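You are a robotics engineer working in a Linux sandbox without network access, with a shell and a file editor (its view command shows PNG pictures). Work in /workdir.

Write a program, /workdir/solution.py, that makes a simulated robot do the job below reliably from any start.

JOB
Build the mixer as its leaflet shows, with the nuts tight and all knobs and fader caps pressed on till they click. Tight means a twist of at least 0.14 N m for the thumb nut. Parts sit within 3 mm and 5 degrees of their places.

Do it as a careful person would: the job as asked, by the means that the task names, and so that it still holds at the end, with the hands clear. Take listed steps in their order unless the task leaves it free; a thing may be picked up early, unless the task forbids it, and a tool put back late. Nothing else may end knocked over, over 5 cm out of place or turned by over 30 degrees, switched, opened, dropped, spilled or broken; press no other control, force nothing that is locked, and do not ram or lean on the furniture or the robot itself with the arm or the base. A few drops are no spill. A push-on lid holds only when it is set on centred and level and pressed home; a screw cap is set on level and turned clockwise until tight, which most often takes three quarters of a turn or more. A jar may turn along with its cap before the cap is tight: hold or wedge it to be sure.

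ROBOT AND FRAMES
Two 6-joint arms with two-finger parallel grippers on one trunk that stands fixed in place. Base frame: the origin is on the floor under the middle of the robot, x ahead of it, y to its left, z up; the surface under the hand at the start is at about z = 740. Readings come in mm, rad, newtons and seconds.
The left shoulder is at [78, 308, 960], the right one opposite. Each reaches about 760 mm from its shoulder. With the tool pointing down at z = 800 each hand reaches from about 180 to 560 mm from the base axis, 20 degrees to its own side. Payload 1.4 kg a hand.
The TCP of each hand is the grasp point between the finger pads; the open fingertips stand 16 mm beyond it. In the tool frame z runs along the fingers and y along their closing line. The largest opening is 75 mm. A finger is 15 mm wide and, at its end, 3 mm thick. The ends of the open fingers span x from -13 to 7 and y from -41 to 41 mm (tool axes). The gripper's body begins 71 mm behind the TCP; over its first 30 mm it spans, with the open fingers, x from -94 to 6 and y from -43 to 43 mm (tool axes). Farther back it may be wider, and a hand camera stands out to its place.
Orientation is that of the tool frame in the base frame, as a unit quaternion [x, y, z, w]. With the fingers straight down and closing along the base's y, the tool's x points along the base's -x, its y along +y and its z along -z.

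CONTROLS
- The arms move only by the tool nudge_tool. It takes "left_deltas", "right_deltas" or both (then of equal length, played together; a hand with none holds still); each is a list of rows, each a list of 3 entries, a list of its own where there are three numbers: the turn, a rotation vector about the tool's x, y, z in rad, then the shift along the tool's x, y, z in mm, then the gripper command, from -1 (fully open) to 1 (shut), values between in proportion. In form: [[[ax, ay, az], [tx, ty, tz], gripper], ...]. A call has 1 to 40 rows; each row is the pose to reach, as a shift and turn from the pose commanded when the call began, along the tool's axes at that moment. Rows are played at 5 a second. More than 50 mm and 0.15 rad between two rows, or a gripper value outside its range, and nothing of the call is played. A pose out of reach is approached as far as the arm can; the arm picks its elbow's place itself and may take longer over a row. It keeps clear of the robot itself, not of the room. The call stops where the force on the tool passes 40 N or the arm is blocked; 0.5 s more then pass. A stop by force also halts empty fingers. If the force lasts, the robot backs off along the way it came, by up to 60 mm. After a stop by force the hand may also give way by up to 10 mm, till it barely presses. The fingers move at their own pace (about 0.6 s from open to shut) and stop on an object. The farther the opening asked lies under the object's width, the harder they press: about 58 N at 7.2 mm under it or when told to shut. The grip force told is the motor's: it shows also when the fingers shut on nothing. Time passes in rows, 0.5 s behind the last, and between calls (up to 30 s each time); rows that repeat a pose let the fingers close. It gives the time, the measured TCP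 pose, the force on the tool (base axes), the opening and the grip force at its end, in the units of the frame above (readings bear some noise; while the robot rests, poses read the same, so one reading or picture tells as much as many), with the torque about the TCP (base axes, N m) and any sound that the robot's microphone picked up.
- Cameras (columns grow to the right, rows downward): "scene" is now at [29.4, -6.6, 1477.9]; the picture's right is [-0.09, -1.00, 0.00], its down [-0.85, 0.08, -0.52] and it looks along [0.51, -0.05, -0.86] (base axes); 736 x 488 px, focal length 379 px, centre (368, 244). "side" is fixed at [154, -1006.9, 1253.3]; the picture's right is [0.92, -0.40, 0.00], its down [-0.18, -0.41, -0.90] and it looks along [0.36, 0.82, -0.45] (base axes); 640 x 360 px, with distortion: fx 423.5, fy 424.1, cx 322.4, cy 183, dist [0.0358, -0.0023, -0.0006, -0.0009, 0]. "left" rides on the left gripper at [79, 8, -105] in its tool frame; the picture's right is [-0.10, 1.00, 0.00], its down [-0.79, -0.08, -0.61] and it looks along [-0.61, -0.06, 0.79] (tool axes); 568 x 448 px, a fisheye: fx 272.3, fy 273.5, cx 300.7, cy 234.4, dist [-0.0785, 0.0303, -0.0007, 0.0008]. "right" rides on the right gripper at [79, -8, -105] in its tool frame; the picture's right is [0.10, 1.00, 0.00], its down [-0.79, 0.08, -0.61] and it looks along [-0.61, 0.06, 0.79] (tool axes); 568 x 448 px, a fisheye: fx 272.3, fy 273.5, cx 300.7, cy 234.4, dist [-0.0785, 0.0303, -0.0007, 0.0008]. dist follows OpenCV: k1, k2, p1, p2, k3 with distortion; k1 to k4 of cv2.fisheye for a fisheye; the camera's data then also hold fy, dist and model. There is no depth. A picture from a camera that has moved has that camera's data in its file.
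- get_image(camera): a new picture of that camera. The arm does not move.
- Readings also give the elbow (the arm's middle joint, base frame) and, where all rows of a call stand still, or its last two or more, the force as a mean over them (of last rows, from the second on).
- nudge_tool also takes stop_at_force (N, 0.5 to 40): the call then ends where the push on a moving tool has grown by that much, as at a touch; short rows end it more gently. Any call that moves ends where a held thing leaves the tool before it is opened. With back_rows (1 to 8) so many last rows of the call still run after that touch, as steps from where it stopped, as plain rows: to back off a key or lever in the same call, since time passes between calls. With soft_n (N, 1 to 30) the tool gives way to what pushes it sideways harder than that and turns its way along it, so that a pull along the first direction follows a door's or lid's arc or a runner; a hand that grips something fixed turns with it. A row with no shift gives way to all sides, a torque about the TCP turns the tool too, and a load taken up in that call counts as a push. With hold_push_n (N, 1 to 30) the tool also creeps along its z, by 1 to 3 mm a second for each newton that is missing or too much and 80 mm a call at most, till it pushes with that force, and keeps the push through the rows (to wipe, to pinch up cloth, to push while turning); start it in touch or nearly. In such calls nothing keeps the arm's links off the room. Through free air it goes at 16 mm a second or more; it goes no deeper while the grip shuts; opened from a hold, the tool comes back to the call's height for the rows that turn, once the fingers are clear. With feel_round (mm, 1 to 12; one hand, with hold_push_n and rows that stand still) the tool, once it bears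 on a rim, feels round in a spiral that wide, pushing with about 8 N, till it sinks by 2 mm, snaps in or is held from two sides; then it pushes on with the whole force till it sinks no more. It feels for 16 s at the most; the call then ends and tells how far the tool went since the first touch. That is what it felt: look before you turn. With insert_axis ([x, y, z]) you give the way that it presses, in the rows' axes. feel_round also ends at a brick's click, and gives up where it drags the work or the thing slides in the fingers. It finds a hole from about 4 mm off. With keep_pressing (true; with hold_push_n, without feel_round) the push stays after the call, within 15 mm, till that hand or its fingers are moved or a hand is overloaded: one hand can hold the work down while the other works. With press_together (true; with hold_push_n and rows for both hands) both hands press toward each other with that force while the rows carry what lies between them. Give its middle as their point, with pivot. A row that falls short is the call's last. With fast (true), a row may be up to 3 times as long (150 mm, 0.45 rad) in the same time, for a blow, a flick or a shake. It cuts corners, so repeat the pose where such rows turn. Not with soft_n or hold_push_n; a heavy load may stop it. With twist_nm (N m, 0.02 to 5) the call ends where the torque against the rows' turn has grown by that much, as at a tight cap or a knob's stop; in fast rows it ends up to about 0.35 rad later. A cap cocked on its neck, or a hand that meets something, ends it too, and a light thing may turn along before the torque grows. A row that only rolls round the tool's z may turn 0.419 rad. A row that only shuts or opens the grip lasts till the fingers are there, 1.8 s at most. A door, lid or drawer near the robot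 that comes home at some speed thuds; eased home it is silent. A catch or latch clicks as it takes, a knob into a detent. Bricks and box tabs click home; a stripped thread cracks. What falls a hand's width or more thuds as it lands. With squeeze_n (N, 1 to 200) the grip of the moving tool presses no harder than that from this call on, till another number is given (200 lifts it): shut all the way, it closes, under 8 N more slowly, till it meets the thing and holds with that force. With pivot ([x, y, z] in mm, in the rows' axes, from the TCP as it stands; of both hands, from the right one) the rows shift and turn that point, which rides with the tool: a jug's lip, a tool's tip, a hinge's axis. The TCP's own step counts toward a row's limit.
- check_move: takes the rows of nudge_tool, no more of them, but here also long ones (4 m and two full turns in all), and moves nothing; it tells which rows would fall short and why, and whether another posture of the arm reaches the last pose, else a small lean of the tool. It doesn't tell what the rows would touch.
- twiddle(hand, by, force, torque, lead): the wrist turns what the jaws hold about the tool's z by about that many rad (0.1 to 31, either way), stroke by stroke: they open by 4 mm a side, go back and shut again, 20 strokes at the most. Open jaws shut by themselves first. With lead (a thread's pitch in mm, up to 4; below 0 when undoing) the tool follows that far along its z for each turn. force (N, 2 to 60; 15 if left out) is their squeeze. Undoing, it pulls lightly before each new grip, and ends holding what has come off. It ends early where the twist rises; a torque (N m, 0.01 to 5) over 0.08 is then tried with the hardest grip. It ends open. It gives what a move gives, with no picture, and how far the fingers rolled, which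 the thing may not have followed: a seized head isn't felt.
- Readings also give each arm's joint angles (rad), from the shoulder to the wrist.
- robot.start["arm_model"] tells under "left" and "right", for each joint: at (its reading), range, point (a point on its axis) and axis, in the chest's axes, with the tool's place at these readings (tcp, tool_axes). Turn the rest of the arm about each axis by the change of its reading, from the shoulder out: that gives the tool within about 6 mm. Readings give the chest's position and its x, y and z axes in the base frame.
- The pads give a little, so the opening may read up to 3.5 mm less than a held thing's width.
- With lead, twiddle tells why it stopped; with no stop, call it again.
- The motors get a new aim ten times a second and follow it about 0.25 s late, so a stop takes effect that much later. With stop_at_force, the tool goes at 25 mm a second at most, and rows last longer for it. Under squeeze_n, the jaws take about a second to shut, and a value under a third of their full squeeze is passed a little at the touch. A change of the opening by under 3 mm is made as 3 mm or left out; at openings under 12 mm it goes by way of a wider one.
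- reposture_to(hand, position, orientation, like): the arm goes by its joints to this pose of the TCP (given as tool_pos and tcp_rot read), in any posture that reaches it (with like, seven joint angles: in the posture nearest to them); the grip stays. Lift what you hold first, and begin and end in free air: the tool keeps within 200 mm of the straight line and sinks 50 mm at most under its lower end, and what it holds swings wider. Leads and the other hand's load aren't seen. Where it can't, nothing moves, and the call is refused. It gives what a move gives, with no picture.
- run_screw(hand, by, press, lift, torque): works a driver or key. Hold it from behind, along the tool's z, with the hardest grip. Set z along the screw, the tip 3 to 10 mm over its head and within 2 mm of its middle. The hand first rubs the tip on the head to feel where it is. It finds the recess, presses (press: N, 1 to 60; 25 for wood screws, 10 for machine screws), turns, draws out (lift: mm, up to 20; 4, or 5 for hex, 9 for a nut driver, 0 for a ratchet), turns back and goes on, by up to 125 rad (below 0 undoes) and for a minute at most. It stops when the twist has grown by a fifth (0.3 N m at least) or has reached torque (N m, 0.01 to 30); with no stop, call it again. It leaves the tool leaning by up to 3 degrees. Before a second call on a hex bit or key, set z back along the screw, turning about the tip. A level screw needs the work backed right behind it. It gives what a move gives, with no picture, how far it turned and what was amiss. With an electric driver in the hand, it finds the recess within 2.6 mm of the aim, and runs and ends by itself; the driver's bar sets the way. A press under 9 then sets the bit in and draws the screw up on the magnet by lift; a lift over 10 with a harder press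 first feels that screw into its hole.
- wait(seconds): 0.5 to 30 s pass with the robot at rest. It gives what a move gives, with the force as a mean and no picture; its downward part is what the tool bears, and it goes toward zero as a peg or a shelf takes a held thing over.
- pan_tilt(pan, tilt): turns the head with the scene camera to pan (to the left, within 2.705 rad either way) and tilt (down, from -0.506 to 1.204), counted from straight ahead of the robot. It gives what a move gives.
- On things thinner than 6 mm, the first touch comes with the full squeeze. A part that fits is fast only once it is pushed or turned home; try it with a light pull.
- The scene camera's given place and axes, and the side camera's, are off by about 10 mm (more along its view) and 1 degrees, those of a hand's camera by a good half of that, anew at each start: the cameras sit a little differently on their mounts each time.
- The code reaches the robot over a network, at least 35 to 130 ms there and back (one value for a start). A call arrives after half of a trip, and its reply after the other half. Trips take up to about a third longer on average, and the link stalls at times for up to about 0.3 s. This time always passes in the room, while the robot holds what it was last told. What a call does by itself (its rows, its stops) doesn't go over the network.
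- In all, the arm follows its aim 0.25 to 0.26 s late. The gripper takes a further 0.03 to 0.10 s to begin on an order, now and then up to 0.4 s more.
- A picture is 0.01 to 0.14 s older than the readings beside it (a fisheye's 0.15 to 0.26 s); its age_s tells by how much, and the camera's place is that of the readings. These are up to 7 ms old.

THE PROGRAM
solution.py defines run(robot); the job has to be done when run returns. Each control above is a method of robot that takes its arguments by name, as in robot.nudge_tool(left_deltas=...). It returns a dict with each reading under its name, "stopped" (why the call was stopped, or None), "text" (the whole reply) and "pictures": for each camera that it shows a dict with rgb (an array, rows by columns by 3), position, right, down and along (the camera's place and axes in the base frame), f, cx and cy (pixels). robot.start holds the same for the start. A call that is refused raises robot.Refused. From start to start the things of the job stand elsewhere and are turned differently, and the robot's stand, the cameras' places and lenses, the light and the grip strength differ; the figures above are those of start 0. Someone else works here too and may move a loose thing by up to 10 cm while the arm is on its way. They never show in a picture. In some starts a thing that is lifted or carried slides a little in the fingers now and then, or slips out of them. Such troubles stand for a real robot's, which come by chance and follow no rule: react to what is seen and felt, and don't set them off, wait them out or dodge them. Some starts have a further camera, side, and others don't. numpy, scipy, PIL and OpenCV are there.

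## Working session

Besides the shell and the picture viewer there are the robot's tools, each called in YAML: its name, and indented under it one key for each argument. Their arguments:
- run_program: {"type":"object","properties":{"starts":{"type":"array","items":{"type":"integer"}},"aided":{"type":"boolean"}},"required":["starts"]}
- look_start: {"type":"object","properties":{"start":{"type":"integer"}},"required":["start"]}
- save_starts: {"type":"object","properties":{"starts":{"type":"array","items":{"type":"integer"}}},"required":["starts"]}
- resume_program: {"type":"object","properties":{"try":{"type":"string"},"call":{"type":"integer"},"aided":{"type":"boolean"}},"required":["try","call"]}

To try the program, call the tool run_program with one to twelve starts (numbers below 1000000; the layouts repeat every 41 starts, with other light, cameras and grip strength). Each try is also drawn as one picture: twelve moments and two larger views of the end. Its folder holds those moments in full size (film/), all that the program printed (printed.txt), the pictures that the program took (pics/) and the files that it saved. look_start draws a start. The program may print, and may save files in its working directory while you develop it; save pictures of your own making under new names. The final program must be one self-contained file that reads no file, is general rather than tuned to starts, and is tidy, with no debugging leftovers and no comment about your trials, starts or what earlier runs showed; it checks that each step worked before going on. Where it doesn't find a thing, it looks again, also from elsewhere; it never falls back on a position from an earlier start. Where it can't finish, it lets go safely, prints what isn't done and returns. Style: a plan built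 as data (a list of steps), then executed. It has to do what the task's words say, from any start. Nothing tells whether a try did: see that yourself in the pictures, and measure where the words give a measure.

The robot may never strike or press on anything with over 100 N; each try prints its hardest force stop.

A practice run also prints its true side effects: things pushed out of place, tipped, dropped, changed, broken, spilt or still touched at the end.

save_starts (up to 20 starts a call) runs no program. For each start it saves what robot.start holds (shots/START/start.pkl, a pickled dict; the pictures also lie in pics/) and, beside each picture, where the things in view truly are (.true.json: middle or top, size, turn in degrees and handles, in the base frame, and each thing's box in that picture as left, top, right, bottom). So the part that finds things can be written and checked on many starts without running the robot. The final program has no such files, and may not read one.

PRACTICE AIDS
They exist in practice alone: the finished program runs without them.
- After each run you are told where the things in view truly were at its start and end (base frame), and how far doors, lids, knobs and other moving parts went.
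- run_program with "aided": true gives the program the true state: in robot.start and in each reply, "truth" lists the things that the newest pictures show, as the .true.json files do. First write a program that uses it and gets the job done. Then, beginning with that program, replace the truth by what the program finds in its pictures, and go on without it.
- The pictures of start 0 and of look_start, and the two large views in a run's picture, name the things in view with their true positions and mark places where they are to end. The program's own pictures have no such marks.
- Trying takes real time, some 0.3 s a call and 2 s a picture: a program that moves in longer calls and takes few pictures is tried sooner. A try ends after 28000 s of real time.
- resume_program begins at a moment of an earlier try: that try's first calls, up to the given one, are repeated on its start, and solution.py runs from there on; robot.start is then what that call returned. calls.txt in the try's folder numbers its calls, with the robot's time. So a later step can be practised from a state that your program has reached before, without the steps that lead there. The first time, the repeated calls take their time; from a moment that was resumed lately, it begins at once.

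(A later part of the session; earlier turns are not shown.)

```bash
cd /workdir; cat src/g_planning.py
```

```text
# ---------------------------------------------------------------- choosing grips, places and ways

TILTS = np.arange(0, 53, 4) * DEG
STEEPEST_FIT = 33 * DEG  # a hand that leans more cannot see whether a part is over its pin
FACING = -90 * DEG  # the mixer's yaw when its faders are nearest to the robot
CASE_BERTH, PLATE_BERTH = 31.0, 20.0  # a part that stands nearer to one of them cannot be taken
OVER_PARTS, OVER_CASE = 45.0, 104.0  # heights at which the faceplate is carried
WIDTHS = {"nut": (19,), "red": (17,), "blue": (17,), "yellow": (17,), "black": (28,), "cap": (24, 13)}
CARD_WIDTHS = {False: (6, 13), True: (0.4, 4)}  # what the fingers read on a channel card and on the main card
PIN_OPENING = 15.0  # of fingers that are to take a card by a shaft or its lever
FINGER_HEIGHTS = {"nut": 2.8, "cap": 3.5}  # of the fingertips over a part's foot; knobs are held higher


def turned(angles):
    return np.array([pose(about_z(angle)) for angle in angles])


def pinch(tilt, height=0.0):
    """The tool pose that leans towards +x with its fingertips over the origin, their lowest corner at height."""
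    ahead = 6 * max(0, np.tan(tilt - 20 * DEG))
    return hand_pose((ahead, 0, height + 6 * abs(np.sin(tilt))), 0, tilt) @ shift(-1.2, 0, -16)


def hand_points(opening):
    """Points on the outside of the fingers, the gripper's body and its camera, in the tool's frame."""
    zs, *columns = np.array(FINGER)[::-1].T
    points = []
    for z, s in itertools.product((16, 10, 3, -5, -14, -24, -35, -48, -60), SIGNS):
        x0, x1, _, thickness = (np.interp(z, zs, column) for column in columns)
        margin = 0.14 * max(0, -14 - z)
        xs = np.linspace(x0 - margin, x1 + margin, 3 if z > -20 else 5)
        points += [(x, s * (opening / 2 + y), z) for x in xs for y in (0, thickness + margin)]
    points += itertools.product(np.linspace(-97, 9, 7), np.linspace(-46, 46, 7), [-68])
    points += itertools.product([-100], np.linspace(-46, 46, 7), (-66, -84, -102))
    points += itertools.product((-97, -62, -27, 9), (-46, -15, 15, 46), [-150])
    points += [(x, y, z) for x, z in ((66, -115), (80, -104), (93, -94), (112, -119)) for y in (-24, 0, 24)]
    return np.array(points + [(x, 0, -100) for x in (25, 40, 55)], float)


def clearance(poses, opening, relief):
    """How high the hand stays over a relief, for one tool pose or many."""
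    points = hand_points(opening) @ np.swapaxes(poses[..., :3, :3], -1, -2) + poses[..., None, :3, 3]
    return (points[..., 2] - TABLE - relief[cells(points)]).min(-1)


def awkwardness(arm, poses, lift):
    """A cost, in degrees of tilt, for tool poses that are to be left or reached from `lift` mm above."""
    margin = np.minimum(ease(poses, arm.side), ease(shift(z=lift) @ poses, arm.side))
    roll = backward(poses, arm.side)[..., 5]
    costs = 8 * (1 - np.cos(roll - arm.rig.favourite_roll)) + 40 * np.maximum(0.1 - margin, 0)
    return np.where((margin > 0) & (arm.room_aside(poses) > 35), costs, np.inf)


class Grips:
    """Every way in which an arm can hold a small part at T, by tilt, yaw and width, with its cost.

    skews: angles (degrees) at which the fingers may come at a cap's long sides; it turns square as they shut.
    """

    def __init__(self, arm, kind, T, relief, lift, skews=(0,)):
        self.arm, self.widths = arm, WIDTHS[kind]
        if kind == "cap":
            yaws = np.array([(half, half + 90 + skew) for half in (0, 180) for skew in skews])
        else:
            yaws = np.arange(0, 360, 15)[:, None]
        askew = abs((yaws + 45) % 90 - 45) * (kind == "cap")
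        pinches = np.array([pinch(tilt, FINGER_HEIGHTS.get(kind, 5.0)) for tilt in TILTS])
        self.holds = turned(yaws.ravel() * DEG).reshape(*yaws.shape, 4, 4) @ pinches[:, None, None]
        self.openings = np.add(self.widths, 12) + 0.3 * askew
        self.costs = awkwardness(arm, T @ self.holds, lift) + 7 * askew
        for opening in np.unique(self.openings):
            usable = np.isfinite(self.costs) & (self.openings == opening)
            self.costs[usable] += np.where(clearance(T @ self.holds[usable], opening, relief) > 0.5, 0, np.inf)

    def room(self):
        """For each grip on a round part, how far (rad) the hand can turn clockwise from it."""
        usable = np.isfinite(self.costs)
        steps = np.logical_and.accumulate([np.roll(usable, k, 1) for k in range(usable.shape[1])]).sum(0)
        return np.maximum(steps - 1, 0) * 2 * np.pi / usable.shape[1]


class Transfer:
    """The cheapest way to take a part with one set of grips and leave it with another."""

    def __init__(self, start, end):
        costs = start.costs.min(1) + end.costs.min(1) + TILTS[:, None] / DEG
        tilt, k = np.unravel_index(costs.argmin(), costs.shape)
        first, last = (grips.costs[tilt, :, k].argmin() for grips in (start, end))
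        self.arm, self.cost = start.arm, costs[tilt, k]
        self.width, self.opening = start.widths[k], start.openings[first, k]
        self.take, self.leave = start.holds[tilt, first, k], end.holds[tilt, last, k]


def face_holds(main):
    """Holds on a card's two faces from above, in which it can be pushed into a slot."""
    return np.array([shift(y=0 if main else -17) @ pose(about_z(90 * DEG)) @ pinch(tilt, 21.5) for tilt in TILTS[4:]])


def pin_holds(main):
    """Holds on a card's shafts and lever, which can be had when it lies flat, and a cost for each."""
    pins = [(y, 53) for y in shaft_rows(main)] + [(FADER_ROW, 50)] * (not main)
    tilts = (-90, -75, -60, -48, -41, 46, 52, 60, 75, 90, 105)
    choices = list(itertools.product(pins, (0, 180), range(-40, 41, 10), tilts))
    holds = [shift(0, *pin) @ hand_pose((0, 0, 0), (half + skew) * DEG, tilt * DEG) @ shift(-1.2, 0, -12.5)
             for pin, half, skew, tilt in choices]
    return np.array(holds), np.array([abs(skew) + abs(y) / 4 for (y, _), _, skew, _ in choices])


def hold_costs(arm, places, holds, opening, relief, berth=20, lift=40):
    """The cost of each hold on a card at each place; the fingertips may bear on what it lies on."""
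    poses = places[:, None] @ holds
    tilts = np.arccos(np.clip(-poses[..., 2, 2], -1, 1)) / DEG
    rows = awkwardness(arm, poses, lift) + np.where(tilts < 63, np.maximum(tilts - 40, 0), np.inf)
    relief = np.maximum(relief, cv2.dilate(relief * (relief > 35) * (relief < TALL), disc(berth)))
    for place, row in zip(places, rows):
        usable = np.isfinite(row)
        row[usable] += np.where(clearance(place @ holds[usable], opening, relief) > -2.5, 0, np.inf)
    return rows


def rim(half, step=14):
    """Points on and within the outline of a rectangle."""
    xs, ys = (np.linspace(-h, h, int(2 * h / step) + 2) for h in half)
    return np.array([(x, y, 0, 1) for x in xs for y in ys
                     if abs(x) == xs[-1] or abs(y) == ys[-1] or x in xs[::4] and y in ys[::4]])


def under(poses, half, image):
    """An image's values under a rectangle, for each of its poses."""
    return image[cells(rim(half) @ np.swapaxes(poses, -1, -2))]


def outside(poses, half, points):
    """How far points lie outside a rectangle, for each of its poses."""
    local = (np.reshape(points, (-1, 2)) - poses[..., None, :2, 3]) @ poses[..., :2, :2]
    return (abs(local) - half).max(-1)


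def glide(start, end, turn):
    """Poses along a straight way on which a thing turns evenly by an angle."""
    way = end[:3, 3] - start[:3, 3]
    parts = np.linspace(0, 1, int(max(norm(way) / 12, abs(turn) / (4 * DEG))) + 2)
    return np.array([pose(about_z(part * turn) @ start[:3, :3], start[:3, 3] + part * way) for part in parts])


def turns_between(start, end):
    short = wrap(yaw_of(end) - yaw_of(start))
    return short, short - np.copysign(2 * np.pi, short)


class Planner:
    """Works out moves on the bench's map."""

    def __init__(self, bench):
        self.bench, self.arms = bench, bench.rig.arms

    def transfer(self, part, goal, lift=25):
        """The best way for either arm to stand a part on another spot."""
        relief, skews = self.bench.obstacles([part]), range(-40, 41, 10)
        transfers = [Transfer(Grips(arm, part.kind, part.pose, relief, 8, skews),
                              Grips(arm, part.kind, goal, relief, lift)) for arm in self.arms]
        return min(transfers, key=lambda transfer: transfer.cost)

    def seat_grips(self, arm, seat, relief):
        """The grips with which an arm can put a part on its seat and, if it is a nut, begin to turn it."""
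        grips = Grips(arm, seat.kind, self.bench.place("case") @ seat.home, relief, 30)
        if seat.kind == "nut":
            grips.costs = np.where(grips.room() > 0.7, grips.costs - 5 * np.minimum(grips.room(), 2), np.inf)
        # Looking in over a corner, the camera sees too little of the faceplate past the fingers.
        grips.costs += 60 * np.maximum(np.cross(UP, grips.holds[..., :3, 1]) @ seat.home[:3, 3] / 135 - 0.5, 0)
        grips.costs[TILTS > STEEPEST_FIT] = np.inf
        return grips

    def fitting(self, seat):
        """The loose part that is easiest to put on a seat, and its transfer."""
        ends = [self.seat_grips(arm, seat, self.bench.obstacles()) for arm in self.arms]
        options = [(part, Transfer(Grips(end.arm, part.kind, part.pose, self.bench.obstacles([part]), 8), end))
                   for part in self.bench.likely_parts(seat.kind) for end in ends]
        return min(options, key=lambda option: option[1].cost)

    def stroke(self, seat):
        """The arm, the hold and the angle of the clockwise stroke that runs a nut down soonest."""
        home, relief, options = self.bench.place("case") @ seat.home, self.bench.obstacles(), []
        relief[norm(GRID - home[:2, 3], axis=-1) < 16] = PLATE_TOP
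        for arm in self.arms:
            grips = Grips(arm, "nut", home, relief, 30)
            for tilt, holds, room in zip(TILTS, grips.holds, grips.room()):
                options.append((min(room.max(), 4) - 2 * tilt, arm, holds[room.argmax(), 0], room.max()))
        _, arm, hold, angle = max(options, key=lambda option: option[0] + 9 * (option[3] > 0.5))
        if angle < 0.5:
            raise Trouble("there is no room to turn the nut")
        return arm, hold, angle

    def poke(self, top):
        """The arm and the pose of shut fingers that press most squarely on a place on the mixer."""
        holds = turned(np.arange(0, 360, 15) * DEG) @ np.array([pinch(tilt) for tilt in TILTS])[:, None]
        poses = self.bench.place("case") @ top @ holds
        costs = np.array([awkwardness(arm, poses, 30) + TILTS[:, None] / DEG for arm in self.arms])
        arm, tilt, yaw = np.unravel_index(costs.argmin(), costs.shape)
        return self.arms[arm], holds[tilt, yaw]

    def rake(self, part, arms):
        """The arm and the poses with which shut fingers, laid on their side, bear on a far part and slide it in."""
        corners, relief = np.vstack([solid.corners for solid in PART_MODELS[part.kind]]), self.bench.obstacles([part])
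        wide = cv2.dilate(relief, disc(14))
        choices = range(10, -9, -2), (0, 12, -12, 24, -24), range(50, 67, 2), (98, -98, 90, -90), arms
        for beyond, aside, tilt, roll, arm in itertools.product(*choices):
            out = part.place - ARM_BASE[:2] * [1, arm.side]
            start = on_table(*part.place, np.arctan2(out[1], out[0]) + aside * DEG)
            far_edge = apply(inv(start) @ part.pose, corners)[:, 0].max()
            tips = hand_pose((far_edge + beyond, 0, corners[:, 2].max()), 0, tilt * DEG)
            hold = tips @ pose(about_z(roll * DEG), (0, 0, -16))
            way = np.array([start @ shift(-back) for back in range(0, 50, 8)])
            reached = ease(way @ hold, arm.side).min() > 0
            if reached and clearance(way @ hold, 0, relief).min() > 2 and not wide[cells(way[:, :3, 3])].any():
                return arm, way @ hold
        raise Trouble(f"the {part.kind} part is out of reach")

    def spot_for(self, arm):
        """A free place on the table where a hand can stand the part that it holds."""
        held, relief = arm.pose @ arm.load.pose, self.bench.obstacles()
        for spot in self.spots(Part(arm.load.kind, held)):
            places = spot @ turned(np.arange(0, 360, 15) * DEG)
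            poses = places @ inv(arm.load.pose)
            free = clearance(shift(z=4) @ poses, arm.opening + 14, relief) > 0
            costs = np.where(free, awkwardness(arm, poses, 25), np.inf)
            if np.isfinite(costs.min()):
                return places[costs.argmin()]
        raise Trouble(f"there is no room to put the {arm.load.kind} part down")

    def low_way(self, arm, goal):
        """The way on which a hand takes its part to a goal no higher than it must, so that a slip does little harm."""
        way, relief = np.array(arm.way_to(goal, 0, 18)[:-1]), self.bench.obstacles()
        feet = (way @ arm.load.pose)[:, :3, 3]
        below = np.maximum(cv2.dilate(relief, disc(22))[cells(feet)], 18)
        lifts = 8 - np.minimum(feet[:, 2] - TABLE - below, clearance(way, arm.opening, cv2.dilate(relief, disc(6))))
        heights = np.minimum(way[:, 2, 3] - TABLE + np.maximum(lifts, 0), CRUISE)
        heights = np.lib.stride_tricks.sliding_window_view(np.pad(heights, 1), 3).max(1)
        return [arm.raised(T, height) for T, height in zip(way, heights)] + [goal]

    def spots(self, part, keep_clear=lambda places: True):
        """Places on the table where a part can stand well away from all else, handiest first."""
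        taken = (self.bench.obstacles([part]) > 0) | ~self.bench.table & ~self.bench.low
        room, inland = (cv2.distanceTransform(mask.astype(np.uint8), cv2.DIST_L2, 5)[::6, ::6] * CELL
                        for mask in (~taken, self.bench.table))
        places = GRID[::6, ::6]
        reach = np.min([norm(places - ARM_BASE[:2] * [1, arm.side], axis=-1) for arm in self.arms], 0)
        costs = 0.5 * np.maximum(reach, 440) + 0.1 * norm(places - part.place, axis=-1) + 0.15 * inland
        costs += 0.5 * np.maximum(BODY_FRONT + 150 - places[..., 0], 0) - 2 * np.minimum(room, 42)
        good = (room > 27) & (inland > 24) & (reach > 220)
        places, costs = places[good], costs[good]
        costs = np.where(keep_clear(places), costs, np.inf)
        return [on_table(*places[k], FACING) for k in np.argsort(costs) if np.isfinite(costs[k])]

    def in_the_way(self, path, half, margin):
        near = outside(path, half, [part.place for part in self.bench.parts]).reshape(len(path), -1).min(0) < margin
        return [part for part, hit in zip(self.bench.parts, near) if hit]

    def passable(self, path, half, relief, height=0.0):
        """Whether a thing can follow a path; the first bit of it may be as tight as its place is."""
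        far = norm((path - path[0])[:, :2] @ [*half, 0, 1], axis=1) > 25
        return (under(path[far], np.add(half, 6), relief) <= height).all()

    def vacant(self, places, half, margin, relief):
        """Those of a large thing's places that are on the table and leave a margin round it."""
        free = (under(places, np.add(half, margin), relief) == 0).all(-1)
        return places[free & under(places, half, self.bench.table).all(-1)]

    def case_way(self):
        """The path on which the case gets to the handiest free place; None if it stands well enough."""
        bench, relief = self.bench, self.bench.obstacles(["case", "parts"])
        now, places = bench.place("case"), [part.place for part in bench.parts]
        goals = np.array([on_table(x, y, FACING) for x in range(410, 620, 10) for y in range(-90, 91, 10)])
        goals = self.vacant(goals, CASE_HALF, 12, relief)
        if len(goals) == 0:
            raise Trouble("there is no room for the case")

        def distance(T):
            return np.maximum(T[..., 0, 3], 425) + 0.6 * abs(T[..., 1, 3])

        def overhangs(T):
            return ~under(T, np.subtract(CASE_HALF, 25), bench.table).all(-1)

        def effort(path):
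            return len(path) + 6 * len(self.in_the_way(path, CASE_HALF, CASE_BERTH)) + 2 * overhangs(path).sum()

        near = distance(now) < distance(goals).min() + (60 if bench.carded else 40)
        if near and abs(wrap(yaw_of(now) - FACING)) < 12 * DEG and not overhangs(now):
            return None
        clutter = (outside(goals, CASE_HALF, places) < CASE_BERTH).sum(-1)
        for goal in goals[np.argsort(distance(goals) + 5 * clutter)][:40]:
            turns = turns_between(now, goal)
            paths = [glide(now, goal, turns[0])] if abs(turns[0]) < 60 * DEG else []
            if not (paths and self.passable(paths[0], CASE_HALF, relief)):
                paths = []
                pivots = [goal[:3, 3] + (dx, dy, 0) for dx in (0, 25, 50, 75) for dy in (0, -30, 30, -60, 60)]
                for pivot, turn in itertools.product(pivots + [now[:3, 3]], turns):
                    if abs(turn) < 200 * DEG and pivot[0] < 525 and abs(pivot[1]) < 100:
                        first, second = (pose(T[:3, :3], pivot) for T in (now, goal))
                        legs = glide(now, first, 0), glide(first, second, turn), glide(second, goal, 0)
                        paths.append(np.vstack(legs))
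            paths = [path for path in paths if self.passable(path, CASE_HALF, relief)]
            if paths:
                return min(paths, key=effort)
        raise Trouble("there is no way for the case")

    def case_grips(self, path):
        """For each arm its tool poses along as much of the path as the two can drag the case in one go."""
        relief, beyond = self.bench.obstacles(["parts"]), self.bench.obstacles(["parts", "case"])
        closed, handles = self.bench.closed, [(x, -15, PLATE_FOOT + 18) for x in (-HANDLE_X, HANDLE_X)]
        points = handles if closed else [(x, y, PLATE_FOOT + 2.7) for x, y in STUDS]
        tracks = (path @ np.c_[points, np.ones(len(points))].T)[:, :3].transpose(2, 0, 1)
        options = []
        for arm in self.arms:
            yaws = [wrap(yaw_of(path[0]) - FACING, np.pi)] if closed else np.array([0, -15, -30]) * arm.side * DEG
            holds = (turned(yaws) @ np.array([pinch(tilt) for tilt in TILTS])[:, None]).reshape(-1, 4, 4)
            options.append([])
            for track in tracks:
                poses = np.array([shift(*point) for point in track]) @ holds[:, None]
                usable = np.isfinite(awkwardness(arm, poses[:, 0], 25))
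                usable &= closed | (clearance(poses[:, 0], 22, relief) > 0)
                usable = usable[:, None] & (ease(poses, arm.side) > 0) & (clearance(poses, 22, beyond) > 0)
                usable = np.logical_and.accumulate(usable, 1).sum(1)
                best = (usable * holds[:, 2, 2] ** 2).argmax()
                options[-1].append(poses[best, :usable[best]])
        pairs = []
        for left, right in itertools.permutations(range(len(points)), 2):
            span = tracks[left] - tracks[right]
            apart = np.logical_and.accumulate((span[:, 1] > 110) & (norm(span, axis=1) > 200)).sum()
            count = min(apart, len(options[0][left]), len(options[1][right]))
            pairs.append((count, norm(span[0]) - max(tracks[left, 0, 0], tracks[right, 0, 0]), left, right))
        count, _, left, right = max(pairs)
        if count < min(3, len(path)):
            raise Trouble("the case is out of reach")
        return dict(zip(self.arms, (options[0][left][:count], options[1][right][:count])))

    def card_grip(self, main, start, end):
        """The arm and the hold with which a card gets from one place to another."""
        holds = face_holds(main)
        costs = np.array([awkwardness(arm, start @ holds, 65) + awkwardness(arm, end @ holds, 65) + TILTS[4:] / DEG
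                          for arm in self.arms])
        if not np.isfinite(costs).any():
            raise Trouble("the card is out of reach")
        arm, hold = np.unravel_index(costs.argmin(), costs.shape)
        return self.arms[arm], holds[hold]

    def card_rests(self, arm, relief):
        """The poses in which a card can stand on the table near an arm, or lie there on either face."""
        stands = np.array([on_table(x, y * arm.side, yaw * DEG)
                           for x in range(340, 700, 40) for y in range(-20, 700, 40) for yaw in range(0, 360, 20)])
        room = cv2.distanceTransform(((relief == 0) & self.bench.table).astype(np.uint8), cv2.DIST_L2, 5) * CELL
        stands = stands[under(stands, (5, 55), room).min(-1) > 42]
        lying = [stands @ pose(rotation([0, -s * 90 * DEG, 0]), (30 * s, 0, CARD_LYING)) for s in SIGNS]
        return np.vstack([stands, *lying])

    def rest_for_card(self, arm):
        """A free place on the table where a hand can leave the card that it holds."""
        relief = self.bench.obstacles()
        rests = self.card_rests(arm, relief)
        costs = hold_costs(arm, rests, inv(arm.load.pose)[None], arm.opening + 12, relief)[:, 0]
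        if not np.isfinite(costs).any():
            raise Trouble("there is no room to put the card down")
        return rests[(costs + self.bench.chance.uniform(0, 5, len(costs))).argmin()]

    def stray_leg(self, end):
        """A stray card's next move on its way to `end`: the arm, the hold, and where it is set down, if it must be.

        A fallen card is taken by a pin and stood on its foot; if that cannot be done there, it is laid elsewhere first.
        """
        bench, relief, options = self.bench, self.bench.obstacles(["card"]), []
        now, faces, (pins, effort) = bench.stray[None], face_holds(bench.main_is_out), pin_holds(bench.main_is_out)
        for arm in self.arms:
            finish = awkwardness(arm, end @ faces, 65) + TILTS[4:] / DEG
            direct = hold_costs(arm, now, faces, 22, relief, 4, 55)[0] + finish
            options.append((direct.min(), arm, faces[direct.argmin()], None))
            taking, rests = hold_costs(arm, now, pins, PIN_OPENING, relief, 4)[0] + effort, self.card_rests(arm, relief)
            if np.isfinite(direct.min()) or not np.isfinite(taking).any() or len(rests) == 0:
                continue
            holding = hold_costs(arm, rests, pins, PIN_OPENING, relief) + 2 * effort * (rests[:, 2, 2:3] > 0.5)
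            by_rest = (hold_costs(arm, rests, faces, 26, relief, lift=55) + finish).min(1)
            for _ in range(2):
                by_rest = np.minimum(by_rest, (holding + effort + (holding + by_rest[:, None]).min(0)).min(1) + 150)
            costs = taking + holding + by_rest[:, None]
            rest, hold = np.unravel_index(costs.argmin(), costs.shape)
            options.append((costs[rest, hold] + 150, arm, pins[hold], rests[rest]))
        cost, *leg = min(options, key=lambda option: option[0])
        if not np.isfinite(cost):
            raise Trouble("no hand can take the card where it lies")
        return leg

    def plate_leg(self, arm):
        """The plate's next move: the hold, the path over the table and the height at which it is followed."""
        bench = self.bench
        lying, seat, flat = bench.place("plate"), bench.place("case") @ shift(z=PLATE_FOOT), bench.propped is None
        now = on_table(*lying[:2, 3], yaw_of(lying))
        ends = list(itertools.product((-HANDLE_X, HANDLE_X), SIGNS))
        lifts = np.array([shift(x, 32 * s) @ pose(about_z(-s * 90 * DEG)) @ pinch(tilt, 5)
                          for x, s in ends for tilt in TILTS[:11]])
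        drags = np.array([shift(x, 22 * s, HANDLE_Z) @ pose(rotation([0, lean * DEG, 0]) @ about_z(-s * 90 * DEG))
                          @ hand_pose((0, 0, 0), 0, tilt) @ shift(0, 0, -5)
                          for x, s in ends for lean in range(-50, 51, 10) for tilt in (*TILTS[::2], TILTS[-1])])
        relief, around_it = bench.obstacles(["plate", "parts"]), bench.obstacles(["plate"])
        lifts_now, drags_now = (awkwardness(arm, lying @ holds, lift) + np.arccos(-holds[:, 2, 2]) / DEG / 2
                                + np.where(clearance(lying @ holds, 28, around_it) > 0, 0, np.inf)
                                for holds, lift in ((lifts, 45), (drags, 5)))
        onto_case = np.where(lifts[:, 0, 3] * arm.side < 0, awkwardness(arm, seat @ lifts, 45), np.inf)
        direct = lifts_now + onto_case
        handy = lifts[np.argsort(direct)[:np.isfinite(direct).sum() * flat]]
        for hold, turn in itertools.product(handy, turns_between(now, seat)):
            path = glide(now, bench.place("case"), turn)
            reached = (ease(shift(z=45) @ path @ hold, arm.side) > 0).all()
            if reached and self.passable(path, PLATE_HALF, relief, OVER_CASE):
                return hold, path, OVER_CASE
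        goals = np.array([on_table(x, y * arm.side, yaw * DEG)
                          for x in range(360, 700, 30) for y in range(210, 540, 30) for yaw in range(0, 360, 15)])
        goals = self.vacant(goals, PLATE_HALF, 18, relief)
        clutter = (outside(goals, PLATE_HALF, [part.place for part in bench.parts]) < 28).sum(-1)
        holding = awkwardness(arm, goals[:, None] @ lifts, 70) + np.arccos(-lifts[:, 2, 2]) / DEG / 2
        by_hold = onto_case
        for _ in range(4):
            by_goal = (holding + by_hold).min(1) + (60 if flat else 600) * clutter + 100
            by_hold = np.minimum(by_hold, (holding + by_goal[:, None]).min(0))
        by_goal += norm(goals[:, :2, 3] - now[:2, 3], axis=1) / 10
        drags, drags_now = (values[np.isfinite(drags_now) & flat] for values in (drags, drags_now))
        dragging = awkwardness(arm, goals[:, None] @ drags, 5) + drags_now + 60
        costs = np.hstack([holding + lifts_now, dragging]) + by_goal[:, None]
        legs, holds = [], np.vstack([lifts, drags])
        for goal, hold in zip(*np.unravel_index(np.argsort(costs, axis=None)[:3000], costs.shape)):
            if not np.isfinite(costs[goal, hold]) or legs and costs[goal, hold] > min(legs)[0]:
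                break
            height = (OVER_PARTS if flat else OVER_CASE) if hold < len(lifts) else 0.0
            for turn in turns_between(now, goals[goal]):
                path = glide(now, goals[goal], turn)
                reached = (ease(shift(z=min(height, OVER_PARTS)) @ path @ holds[hold], arm.side) > 0).all()
                if reached and self.passable(path, PLATE_HALF, relief, 0 if flat else height):
                    swept = 60 * len(self.in_the_way(path, PLATE_HALF, PLATE_BERTH)) + abs(turn) / DEG / 3
                    legs.append((costs[goal, hold] + (0 if height else swept), len(legs), holds[hold], path, height))
        if not legs:
            raise Trouble("there is no way to bring the faceplate within reach")
        return min(legs)[2:]
```

```bash
cd /workdir; cat src/f_bench.py; cat src/e_views.py
```

```text
# ---------------------------------------------------------------- what is known of the bench

TALL, BODY_FRONT = 400.0, 158.0
CASE_HALF, PLATE_HALF = (137, 91), (125, 90)
MAIN_SLOT = 2  # of the rack
# Where the hands look from: x, y (mirrored for the right hand), z, yaw and tilt in degrees.
OUTLOOKS = ((350, 410, 950, 0, 0), (500, 420, 950, 5, 20), (400, 330, 970, 10, 18), (430, 240, 950, -30, 20),
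            (470, 130, 920, 10, 24), (350, 120, 930, -10, 2), (390, 70, 940, -12, 20))
PARKING = (330, 410, 950, 0, 0)
# The least share of a thing's edges that a picture must show.
FAIR_FIT = {"case": 0.5, "rack": 0.52, "plate": 0.6, "card": 0.52}


def outlook(arm, x, y, z, yaw, tilt):
    return arm.within_reach(hand_pose((x, y * arm.side, z), yaw * arm.side * DEG, tilt * DEG))


def best_rectangles(views, tint, half, height):
    """For each view the score and pose of the rectangle that a colour fills best, and that view; best first."""
    return sorted(((*view.best_rectangle(tint, half, height), view) for view in views), key=lambda found: -found[0])


def stands_on_table(T):
    return lean_of(T) < 12 * DEG and abs(T[2, 3] - TABLE) < 35


def agreed(sightings):
    """The parts that several sightings add up to."""
    def support(part, radius):
        return sum(other.weight for other in sightings
                   if other.kind == part.kind and norm(other.place - part.place) < radius)

    parts = []
    for part in sorted(sightings, key=lambda part: -support(part, 16) - support(part, 5) - part.weight):
        if all(norm(other.place - part.place) > 20 + 8 * (support(part, 5) < 0.5) for other in parts):
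            parts.append(Part(part.kind, part.pose, support(part, 16)))
    return parts


class Bench:
    """Where things are, how far the mixer is built, and where there is room."""

    def __init__(self, rig):
        self.rig, self.calibration = rig, rig.calibration
        self.racked, self.carded, self.closed = set(range(4)), set(), False
        self.fitted, self.parts = [], []
        self.table = self.low = None
        self.stray = None  # the pose of a card that is neither in the rack nor fitted
        self.propped = None  # the pose of a faceplate that has fallen onto other things
        self.chance = np.random.default_rng(0)

    def things(self):
        return ["case", "rack"] + ([] if self.closed else ["plate"])

    def place(self, thing):
        fallen = {"card": self.stray, "plate": self.propped}.get(thing)
        return self.calibration.place(thing) if fallen is None else fallen

    @property
    def main_is_out(self):
        return MAIN_SLOT not in self.racked and 3 not in self.carded

    def model(self, thing, without=None):
        """A large thing as it now is. without: a fitted part's seat, or a card's column, that is left out."""
        if thing == "plate":
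            return plate_model()
        if thing == "rack":
            cards = [card_model(k == MAIN_SLOT, RACK_SLOTS[k], RACK_FLOOR) for k in self.racked]
            return sum(cards, rack_model())
        if self.closed:
            seats = [seat for seat in self.fitted if seat is not without]
            return closed_model() + [solid.at(seat.home) for seat in seats for solid in PART_MODELS[seat.kind]]
        cards = [card_model(k == 3, COLUMNS[k], CASE_FLOOR) for k in self.carded if k != without]
        return sum(cards, case_model())

    def scene(self, without=()):
        strays = [] if self.stray is None or "card" in without else [(stray_model(self.main_is_out), self.stray)]
        return [(self.model(thing), self.place(thing)) for thing in self.things() if thing not in without] + strays

    def fit(self, view, thing, guess, slide=30):
        strays = [(solids, inv(view.camera) @ T) for solids, T in self.scene(self.things())]
        return locate(view.picture, self.model(thing) + GROUND, inv(view.camera) @ guess, LOOSE,
                      [view.fingers, *view.held, *strays], slide)

    def fit_stray(self, view, guess, slide=8):
        others = [(solids, inv(view.camera) @ T) for solids, T in self.scene(["card"]) + [(GROUND, on_table(0, 0))]]
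        return locate(view.picture, stray_model(self.main_is_out), inv(view.camera) @ guess, (0.1, 0.15, 0.1, 6, 6, 6),
                      [view.fingers, *others], slide, 0, 0, 2)

    def likely_strays(self, views):
        """The views that show most of a stray card's colours, and poses of it that climbed towards those colours."""
        marks = card_marks(self.main_is_out)
        board = next(iter(marks))
        scene = [([solid for solid in solids if not 1.1 < solid.colours[0, 0] / solid.colours[0, 1] < 2], T)
                 for solids, T in self.scene()]
        images = {view: view.evidence(marks, scene) for view in views}
        near = {view: self.table * (norm(GRID - view.camera[:2, 3], axis=-1) < 450) for view in views}
        areas = {view: view.on_grid(images[view][board] > 0.5, 25) * near[view] for view in views}
        views = sorted(views, key=lambda view: -areas[view].sum())[:5]
        likelihood = sum(areas[view] for view in views).ravel().astype(float) + 1e-9

        def scores(poses):
            total = 0
            for (tint, points), view in itertools.product(marks.items(), views):
                pixels = view.pixels_of((poses @ np.c_[points, np.ones(len(points))].T)[:, :3].swapaxes(1, 2))
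                shown = cv2.remap(images[view][tint], pixels.astype(np.float32), None, cv2.INTER_LINEAR)
                total += shown.mean(1) * (1 if tint == board else 0.4)
            return total

        count, middle = 20000, shift(z=18)
        places = GRID.reshape(-1, 2)[self.chance.choice(len(likelihood), count, p=likelihood / likelihood.sum())]
        turns = Rotation.from_euler("ZXY", self.chance.uniform(-1, 1, (count, 3)) * (180, 15, 110), degrees=True)
        poses = twists(np.c_[turns.as_rotvec(), places, TABLE + self.chance.uniform(0, 60, count)]) @ inv(middle)
        poses = poses[np.argsort(-scores(poses))[:200]]
        for size in np.geomspace(1, 0.15, 24):
            steps = self.chance.normal(0, size, (12, len(poses), 6)) * (0.12, 0.4, 0.12, 7, 12, 7)
            steps[0] = 0
            trials = poses @ middle @ twists(steps) @ inv(middle)
            poses = trials[scores(trials.reshape(-1, 4, 4)).reshape(12, -1).argmax(0), np.arange(len(poses))]
        distinct, corners = [], [(0, -80, 0), (0, 80, 0), (0, 0, 60)]
        for T in poses[np.argsort(-scores(poses))]:
            if len(distinct) < 5 and all(abs(apply(T - other, corners)).max() > 14 for other in distinct):
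                distinct.append(T)
        return views[:3], distinct

    def find_stray(self, views):
        """The pose of the missing card, be it fallen over or back in a slot."""
        views, guesses = self.likely_strays(views)
        guesses += [self.place("rack") @ shift(x, 0, RACK_FLOOR) for k, x in enumerate(RACK_SLOTS)
                    if k not in self.racked]
        guesses += [self.place("case") @ shift(COLUMNS[len(self.carded)], 0, CASE_FLOOR)]
        trials = []
        for guess in guesses:
            fits = {view: self.fit_stray(view, guess) for view in views}
            best = max(views, key=lambda view: fits[view].merit)
            trials.append((sum(max(fit.quality - 0.35, 0) * fit.merit for fit in fits.values()), fits[best], best))
        _, fit, view = max(trials, key=lambda trial: trial[0])
        found = view.camera @ fit.pose
        sunk = TABLE - min(apply(found, solid.corners)[:, 2].min() for solid in card_model(self.main_is_out))
        if fit.quality < FAIR_FIT["card"] or sunk > 15:
            raise Trouble("the missing card is not to be seen")
        return shift(z=max(sunk, 0)) @ found

    def find_propped(self, views):
        """The pose of a faceplate that does not lie flat on the table."""
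        points = np.array([(x, y, 0) for x in range(-124, 125, 8) for y in range(-88, 89, 8)])
        relief, trials = self.obstacles(["plate"]), []
        for height in (10, 40, 70):
            for _, T, view in best_rectangles(views, "pale", PLATE_HALF, height)[:2]:
                below = relief[cells(apply(T, points))] % TALL
                x, y, z = linprog((0, 0, 1), -(points + UP), -below, bounds=(None, None)).x  # the plane on top of all
                for turn in (0, np.pi):
                    fit = self.fit(view, "plate", T @ pose(rotation(np.arctan([y, -x, 0])) @ about_z(turn), z * UP))
                    seen = view.camera @ fit.pose
                    if fit.quality > FAIR_FIT["plate"] and len(fit.outline) > 100 and lean_of(seen) < 40 * DEG:
                        trials.append((fit.quality + view.likeness(plate_model(), fit.pose), seen))
        if not trials:
            raise Trouble("the plate is not to be seen")
        return max(trials, key=lambda trial: trial[0])[1]

    def learn(self, view, thing, fit):
        return self.calibration.learn(thing, view.reading, view.arm.side, inv(view.arm.tool_in_camera) @ fit.pose)

    def search(self, views, thing, rival=None):
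        """Finds a large thing anywhere in the pictures and notes its place; gives its view and fit."""
        mark = {"case": ("pale", PLATE_HALF, 50) if self.closed else ("green", (122, 86), 20),
                "rack": ("wood", (88, 83), 12), "plate": ("pale", PLATE_HALF, 2)}[thing]
        for score, T, view in best_rectangles(views, *mark)[:3]:
            turns = np.arange(0, 360, 90 if thing == "rack" else 180) * DEG
            fits = [self.fit(view, thing, T @ pose(about_z(turn)), 25) for turn in turns if score > 0.15]
            fits = [fit for fit in fits + [rival] if fit and fit.quality > FAIR_FIT[thing] + 0.06 * (fit is not rival)
                    and len(fit.outline) > 100 and stands_on_table(view.camera @ fit.pose)]
            if fits:
                fit = max(fits, key=lambda f: f.quality + view.likeness(self.model(thing), f.pose))
                if not self.learn(view, thing, fit):
                    self.calibration.put(thing, view.camera @ fit.pose, 60)
                    if not self.learn(view, thing, fit):
                        continue
                return view, fit
        return None

    def sight(self, view, thing):
        """The pose of a large thing in a view, be it where it was expected or not."""
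        if thing == "card":
            fit = self.fit_stray(view, self.stray, 20)
            if fit.quality < 0.7 * FAIR_FIT[thing]:  # from close by, much of it lies in the hand's shadow
                raise Trouble("the card is not where it was")
            self.stray = view.camera @ fit.pose
            return self.stray
        if thing == "plate" and self.propped is not None:
            fit = self.fit(view, thing, self.propped, 20)
            if fit.quality < FAIR_FIT[thing]:
                raise Trouble("the plate is not where it was")
            self.propped = view.camera @ fit.pose
            return self.propped
        self.calibration.loosen(thing, 0.4)
        fit = self.fit(view, thing, self.place(thing), 20)
        if fit.quality < FAIR_FIT[thing] + 0.12 or not self.learn(view, thing, fit):
            found = self.search([view], thing, fit)
            if found is None:
                raise Trouble(f"the {thing} is not where it was")
            fit = found[1]
        return view.camera @ fit.pose

    def survey(self):
        """Looks the table over with both hands, from other places each time, and maps it."""
        views, (left, right) = [], self.rig.arms
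        for places in zip(OUTLOOKS, OUTLOOKS[::-1]):
            aside = self.chance.uniform(-1, 1, 5) * (25, 25, 10, 10, 3) * (self.table is not None)
            routes = {arm: [outlook(arm, *(place + aside))] for arm, place in zip((left, right), places)}
            if self.rig.move(routes, 0, rest=3)["stopped"]:
                raise Trouble("an arm was stopped while looking round")
            views += [View(left), View(right)]
        left.move(outlook(left, *PARKING))
        self.take_in(views)

    def pin_down(self, views, thing):
        """Finds a large thing and learns from every picture that shows it well; says whether it was found."""
        found = self.search(views, thing)
        if found is None:
            return False
        for view in sorted(views, key=lambda v: v.arm is not found[0].arm):
            if view is not found[0] and self.shows(view, thing):
                fit = self.fit(view, thing, self.place(thing))
                if fit.quality > 0.7 and len(fit.outline) > 150:
                    self.learn(view, thing, fit)
        return True

    def take_in(self, views):
        """Makes the map anew from a round of pictures."""
        riding = [(part.kind, inv(self.place("case")) @ part.pose) for part in self.parts if part.on_mixer]
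        self.stray = self.propped = None
        unseen = [thing for thing in self.things() if not self.pin_down(views, thing)]
        if "plate" in unseen and self.table is not None:
            self.propped = self.find_propped(views)  # it may well hide the case or the rack
        elif unseen:
            raise Trouble(f"the {unseen[0]} is not to be seen")
        self.map_table(views)
        if len(self.racked) + len(self.carded) < len(COLUMNS):
            self.stray = self.find_stray(views)
        hidden = [Part(part.kind, part.pose, 0.1) for part in self.parts if self.propped is not None
                  and (abs(apply(inv(self.propped), part.pose[:3, 3])[:2]) < np.add(PLATE_HALF, 25)).all()]
        self.parts = agreed([part for view in views for part in view.parts(self.scene(), self.table)] + hidden)
        self.parts += [Part(kind, self.place("case") @ T) for kind, T in riding]

    def likely_parts(self, kind):
        """The loose parts of a kind, but for those that were seen far less surely than others."""
        parts = [part for part in self.parts if part.kind == kind]
        if not parts:
            raise Trouble(f"no {kind} part is to be seen")
        return [part for part in parts if part.weight >= min(1, 0.3 * max(other.weight for other in parts))]

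    def notice(self, view):
        """Brings the loose parts that a view shows up to date, and gives them."""
        noticed = []
        for seen in view.parts(self.scene(), self.table):
            nearest = min(self.parts, key=lambda part: norm(part.place - seen.place), default=None)
            if nearest is None or norm(nearest.place - seen.place) > 20:
                if seen.weight > 1.5:
                    self.parts.append(seen)
                    noticed.append(seen)
            elif nearest.kind == seen.kind and seen.weight > 1.5 and nearest not in noticed:
                nearest.pose = seen.pose
                noticed.append(nearest)
        return noticed

    def shows(self, view, thing):
        corners = apply(self.place(thing), [(x, y, 20) for x in (-90, 0, 90) for y in (-70, 0, 70)])
        return view.picture.shows(view.pixels_of(corners)).sum() >= 7 and norm(corners[4] - view.camera[:3, 3]) < 520

    def map_table(self, views):
        """Marks the table's top, and all room on it and before it that has nothing tall in it."""
        bare = sum(view.on_grid(view.masks["table"] & ~view.covered(), 0) for view in views) > 0.8
        bare = cv2.morphologyEx(bare.astype(np.uint8), cv2.MORPH_OPEN, disc(8))
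        known = bare | (self.relief(self.scene(), np.zeros(bare.shape, np.float32)) > 0)
        labels, stats = cv2.connectedComponentsWithStats(cv2.morphologyEx(known, cv2.MORPH_CLOSE, disc(45)))[1:3]
        low = labels == 1 + stats[1:, cv2.CC_STAT_AREA].argmax()
        hull = cv2.convexHull(np.argwhere(low & bare)[:, ::-1].astype(np.int32))
        self.table = cv2.fillConvexPoly(np.zeros_like(bare), hull, 1) > 0
        for arm in self.rig.arms:
            arm.table_side = (GRID[self.table & (GRID[..., 0] < 560)][:, 1] * arm.side).max()
        low |= ~np.logical_or.accumulate(low) & low.any(0)
        self.low = (cv2.morphologyEx(low.astype(np.uint8), cv2.MORPH_CLOSE, disc(10)) > 0) & (GRID[..., 0] > BODY_FRONT)

    def obstacles(self, without=()):
        """The relief of everything on the bench, a little wider than it is."""
        parts = [(PART_MODELS[part.kind], part.pose) for part in self.parts
                 if part not in without and "parts" not in without]
        return cv2.dilate(self.relief(self.scene(without) + parts), disc(CELL))

    def relief(self, scene, heights=None):
        """The height of what stands on each cell of the grid."""
        heights = np.where(self.low, 0, TALL).astype(np.float32) if heights is None else heights
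        bodies = [apply(T, solid.corners) for solids, T in scene for solid in solids]
        for corners in sorted(bodies, key=lambda corners: corners[:, 2].max()):
            outline = cv2.convexHull(np.round((corners[:, 1::-1] - GRID_CORNER[::-1]) / CELL * 16).astype(np.int32))
            cv2.fillConvexPoly(heights, outline, float(corners[:, 2].max() - TABLE), shift=4)
        return heights


# ---------------------------------------------------------------- what a hand camera sees on the table

CELL, GRID_CORNER = 2.5, np.array([100.0, -800.0])
GRID = GRID_CORNER + CELL * np.moveaxis(np.indices((350, 620)), 0, -1)
# Colours as they differ from the table's: the range of hue (degrees) and of strength, in log ratios.
TINTS = {"blue": (105, 165, 0.2, 9), "red": (-28, 10, 0.45, 9), "yellow": (-96, -54, 0.38, 9),
         "wood": (-62, -38, 0.4, 9), "green": (-165, -115, 0.35, 9), "teal": (165, 195, 0.22, 9),
         "pale": (-85, -25, 0.1, 0.4), "table": (0, 361, -1, 0.075)}


def disc(radius):
    return cv2.getStructuringElement(cv2.MORPH_ELLIPSE, (2 * int(radius / CELL) + 1,) * 2)


def cells(points):
    index = np.round((points[..., :2] - GRID_CORNER) / CELL).astype(int)
    return tuple(np.moveaxis(np.clip(index, 0, np.array(GRID.shape[:2]) - 1), -1, 0))


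class Part:
    """A nut, knob or cap that stands loose on the table or the faceplate."""

    def __init__(self, kind, T, weight=1.0):
        self.kind, self.pose, self.weight = kind, T, weight

    @property
    def place(self):
        return self.pose[:2, 3]

    @property
    def on_mixer(self):
        return self.pose[2, 3] > TABLE + 30


class View:
    """A hand camera's picture, placed in the room by the newest calibration."""

    def __init__(self, arm):
        self.arm, self.picture = arm, arm.picture()
        self.reading, self.fingers, self.held = arm.reading, arm.fingers(), arm.carried()
        logs = np.log(cv2.GaussianBlur(self.picture.rgb.astype(np.float32), (0, 0), 0.8) + 10)
        self.light, tint = np.exp(logs.max(-1)), logs[..., ::2] - logs[..., 1:2]
        if arm.table_tint is None:
            tints = self.on_grid(np.dstack([tint, self.light]), 0, GRID[100:240:2, 120:520:2]).reshape(-1, 3)
            counts, *edges = np.histogram2d(*tints[tints[:, 2] > 55, :2].T, 30, [[-0.3, 0.06], [-0.12, 0.24]])
            peak = np.unravel_index(cv2.GaussianBlur(counts, (0, 0), 1).argmax(), counts.shape)
            arm.table_tint = np.array([edge[k:k + 2].mean() for edge, k in zip(edges, peak)])
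        self.tint = tint - arm.table_tint
        hue, strength = np.arctan2(self.tint[..., 1], self.tint[..., 0]) / DEG, norm(self.tint, axis=-1)
        self.masks = {name: ((hue - a) % 360 < b - a) & (c < strength) & (strength < d)
                      for name, (a, b, c, d) in TINTS.items()}
        self.masks["table"] &= self.light > 42
        self.masks["pale"] &= self.light > 100

    @property
    def tool(self):
        return self.arm.rig.calibration.true_pose(self.reading, self.arm.side)

    @property
    def camera(self):
        return self.tool @ inv(self.arm.tool_in_camera)

    def pixels_of(self, points):
        return self.picture.project(apply(inv(self.camera), points))

    def on_grid(self, image, height, grid=GRID):
        """An image of the picture's size, laid onto the level plane at a height over the table."""
        pixels = self.pixels_of(np.dstack([grid, np.full(grid.shape[:2], TABLE + height)]))
        pixels = np.where(self.picture.shows(pixels)[..., None], pixels, -9).astype(np.float32)
        return cv2.remap(image.astype(np.float32), pixels[..., 0], pixels[..., 1], cv2.INTER_LINEAR)

    def covered(self, scene=()):
        """The pixels that show the fingers, something of the scene, or nothing of use."""
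        pixels = np.moveaxis(np.indices(self.light.shape)[::-1, 1::3, 1::3], 0, -1)
        bodies = [self.fingers, *self.held] + [(solids, inv(self.camera) @ T) for solids, T in scene]
        hit = cast(bodies, self.picture.rays(pixels.reshape(-1, 2)))[1].reshape(pixels.shape[:2]) >= 0
        hit = (hit | ~self.picture.shows(pixels)).astype(np.uint8)
        return cv2.dilate(cv2.resize(hit, self.light.shape[::-1], interpolation=cv2.INTER_NEAREST), np.ones((3, 3))) > 0

    def best_rectangle(self, tint, half, height):
        """The score and pose of the rectangle on the table that a colour fills best."""
        inside, table = (self.on_grid(self.masks[name], height, GRID[::2, ::2]) for name in (tint, "table"))
        offsets = (np.moveaxis(np.indices((75, 75)), 0, -1) - 37) * 2 * CELL
        trials = []
        for yaw in np.arange(0, 180, 7.5) * DEG:
            beyond = (abs(offsets @ about_z(yaw)[:2, :2]) - half).max(-1)
            core, ring = (beyond < 0) * 1.0, ((beyond > 0) & (beyond < 25)) * 1.0
            scores = sum(cv2.filter2D(image, -1, kernel, borderType=cv2.BORDER_CONSTANT)
                         for image, kernel in ((inside, core - 2 * ring), (table, 0.3 * ring - core))) / core.sum()
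            trials.append((scores.max(), on_table(*GRID[::2, ::2].reshape(-1, 2)[scores.argmax()], yaw)))
        return max(trials, key=lambda trial: trial[0])

    def evidence(self, tints, scene):
        """For each tint an image that is high where it shows beside a scene's things, and low on table or rack."""
        free = ~self.covered(scene)
        bare = self.masks["table"] | self.masks["wood"]
        return {tint: cv2.GaussianBlur(((self.masks[tint] - 0.5 * bare) * free).astype(np.float32), (0, 0), 1.5)
                for tint in tints}

    def likeness(self, solids, T):
        """How well the picture's reds and greens agree with those of a model at T in the camera's frame."""
        pixels = np.moveaxis(np.indices(self.light.shape)[::-1, ::2, ::2], 0, -1).reshape(-1, 2)
        pixels = pixels[self.picture.shows(pixels)]
        colour, index, _ = cast([(solids, T), self.fingers, *self.held], self.picture.rays(pixels))
        own = (index >= 0) & (index < len(solids)) & (colour[:, 0] > 0)
        if own.sum() < 50:
            return 0.0
        redness = np.log((colour[own, 0] + 10) / (colour[own, 1] + 10))
        return np.corrcoef(redness, self.tint[pixels[own, 1], pixels[own, 0], 0])[0, 1]

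    def fit_part(self, kind, T):
        """Fits a part that stands on the table near T."""
        spread = (1e-3, 1e-3, 0.5 if kind == "cap" else 1e-3, 20, 20, 0.5)
        return Fit(self.picture, PART_MODELS[kind] + GROUND, inv(self.camera) @ T, spread, [self.fingers],
                   reaches=(5, 3, 2, 2), spacing=2.0)

    def find_part(self, kind, T):
        """The pose of a part that stands within a finger's width or two of T, or None."""
        camera, cap = self.camera, kind == "cap"
        solids = PART_MODELS[kind] + (GROUND if T[2, 3] < TABLE + 30 else PLATE_GROUND)

        def grounded(seen):
            ray = seen[:3, 3] + 9 * UP - camera[:3, 3]
            return pose(about_z(yaw_of(seen)), camera[:3, 3] + ray * (T[2, 3] + 9 - camera[2, 3]) / ray[2] - 9 * UP)

        starts = likely_poses(self.picture, solids, inv(camera) @ T, [self.fingers], 28, 20 * DEG * cap, 0, 4)
        guesses = [grounded(near) for near in [T] + [camera @ start for start in starts]]
        fits = [Fit(self.picture, solids, inv(camera) @ guess, (1e-3, 1e-3, 0.5 if cap else 1e-3, 20, 20, 6),
                    [self.fingers], reaches=(5, 3, 2, 2), spacing=2.0) for guess in guesses]
        fits = [fit for fit in fits if fit.quality > 0.55 and self.is_coloured_like(kind, fit.pose)]
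        return grounded(camera @ max(fits, key=lambda fit: fit.merit).pose) if fits else None

    def is_coloured_like(self, kind, T):
        """Whether the picture has a part's colour where that part would be at T in the camera's frame."""
        points = [(x, y, z) for x in (-5, 0, 5) for y in (-5, 0, 5) for z in (4, 8, 12)]
        pixels = self.picture.project(apply(T, points))
        rows, columns = np.round(pixels[self.picture.shows(pixels)]).astype(int).T[::-1]
        counts = {name: self.masks[name][rows, columns].sum() for name in ("red", "blue", "yellow")}
        own = "yellow" if kind == "nut" else kind
        return counts[own] > 8 if own in counts else max(counts.values()) < 6

    def has_even_top(self, place):
        """Whether a yellow part has the evenly lit top of a knob, and not the gleam and the hole of a nut."""
        patch = np.array([(x, y, 0) for x in range(-4, 5) for y in range(-4, 5) if x * x + y * y <= 20])
        colours = self.picture.colours(self.pixels_of(place + 18 * UP + patch[::2, None] + patch)) + 10
        light, blueness = colours.sum(-1), np.log(colours[..., 2] / colours[..., 1]).mean(1) - self.arm.table_tint[1]
        return (light.std(1) / light.mean(1) + np.maximum(blueness + 0.35, 0)).min() < 0.065

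    def parts(self, scene, table):
        """The loose parts in the picture. scene: the large things; table: the cells of the table's top."""
        camera, free = self.camera, ~self.covered(scene)
        coloured = self.masks["red"] | self.masks["blue"] | self.masks["yellow"]
        plain = ~self.masks["table"] & ~cv2.dilate(coloured.astype(np.uint8), np.ones((5, 5))).astype(bool)
        found = []
        for tint, mask in [(name, self.masks[name]) for name in ("red", "blue", "yellow")] + [("plain", plain)]:
            mask = cv2.morphologyEx((mask & free).astype(np.uint8), cv2.MORPH_OPEN, np.ones((2, 2)))
            for contour in cv2.findContours(mask, cv2.RETR_CCOMP, cv2.CHAIN_APPROX_SIMPLE)[0]:
                if cv2.contourArea(contour) < 700:
                    cv2.drawContours(mask, [cv2.convexHull(contour) if tint == "yellow" else contour], -1, 1, -1)
            depth = cv2.GaussianBlur(cv2.distanceTransform(mask, cv2.DIST_L2, 5), (0, 0), 1)
            peaks = np.argwhere((depth > 2) & (depth == cv2.dilate(depth, np.ones((9, 9)))))
            for row, column in sorted(peaks, key=lambda peak: -depth[tuple(peak)]):
                ray = camera[:3, :3] @ self.picture.rays((column, row))
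                distance = (TABLE + 8 - camera[2, 3]) / min(ray[2], -0.01)
                spot, scale = camera[:3, 3] + distance * ray, distance / self.picture.focal[0]
                radius = (depth[row, column] + 0.8) * scale
                if distance > 620 or not 5 < radius < 20 or not table[cells(spot)]:
                    continue
                angles = np.arange(24) * np.pi / 12
                ring = (column, row) + np.c_[np.cos(angles), np.sin(angles)] * (radius + 10) / scale
                ring = np.round(ring[self.picture.shows(ring)]).astype(int).T[::-1]
                if self.masks["table"][tuple(ring)].sum() >= 9 and all(norm(p.place - spot[:2]) > 14 for p in found):
                    found += self.name_part(tint, radius, spot, distance)
        return found

    def name_part(self, tint, radius, spot, distance):
        """The part, if any, that fits a round blob of a tint."""
        if tint == "yellow":
            trials = [("yellow" if self.has_even_top(spot - 8 * UP) else "nut", 0)]
        elif tint == "plain":
            trials = [("black", 0)] if radius > 11.7 else [("cap", yaw * DEG) for yaw in range(0, 180, 30)]
        else:
            trials = [(tint, 0)]
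        fits = [(kind, self.fit_part(kind, on_table(*spot[:2], yaw))) for kind, yaw in trials]
        kind, fit = max(fits, key=lambda named: named[1].merit)
        T = levelled(self.camera @ fit.pose)
        sure = fit.quality > (0.3 if kind == "nut" else 0.5)
        return [Part(kind, T, (0.5 + fit.quality / 2) * (300 / distance) ** 3)] if sure else []
```

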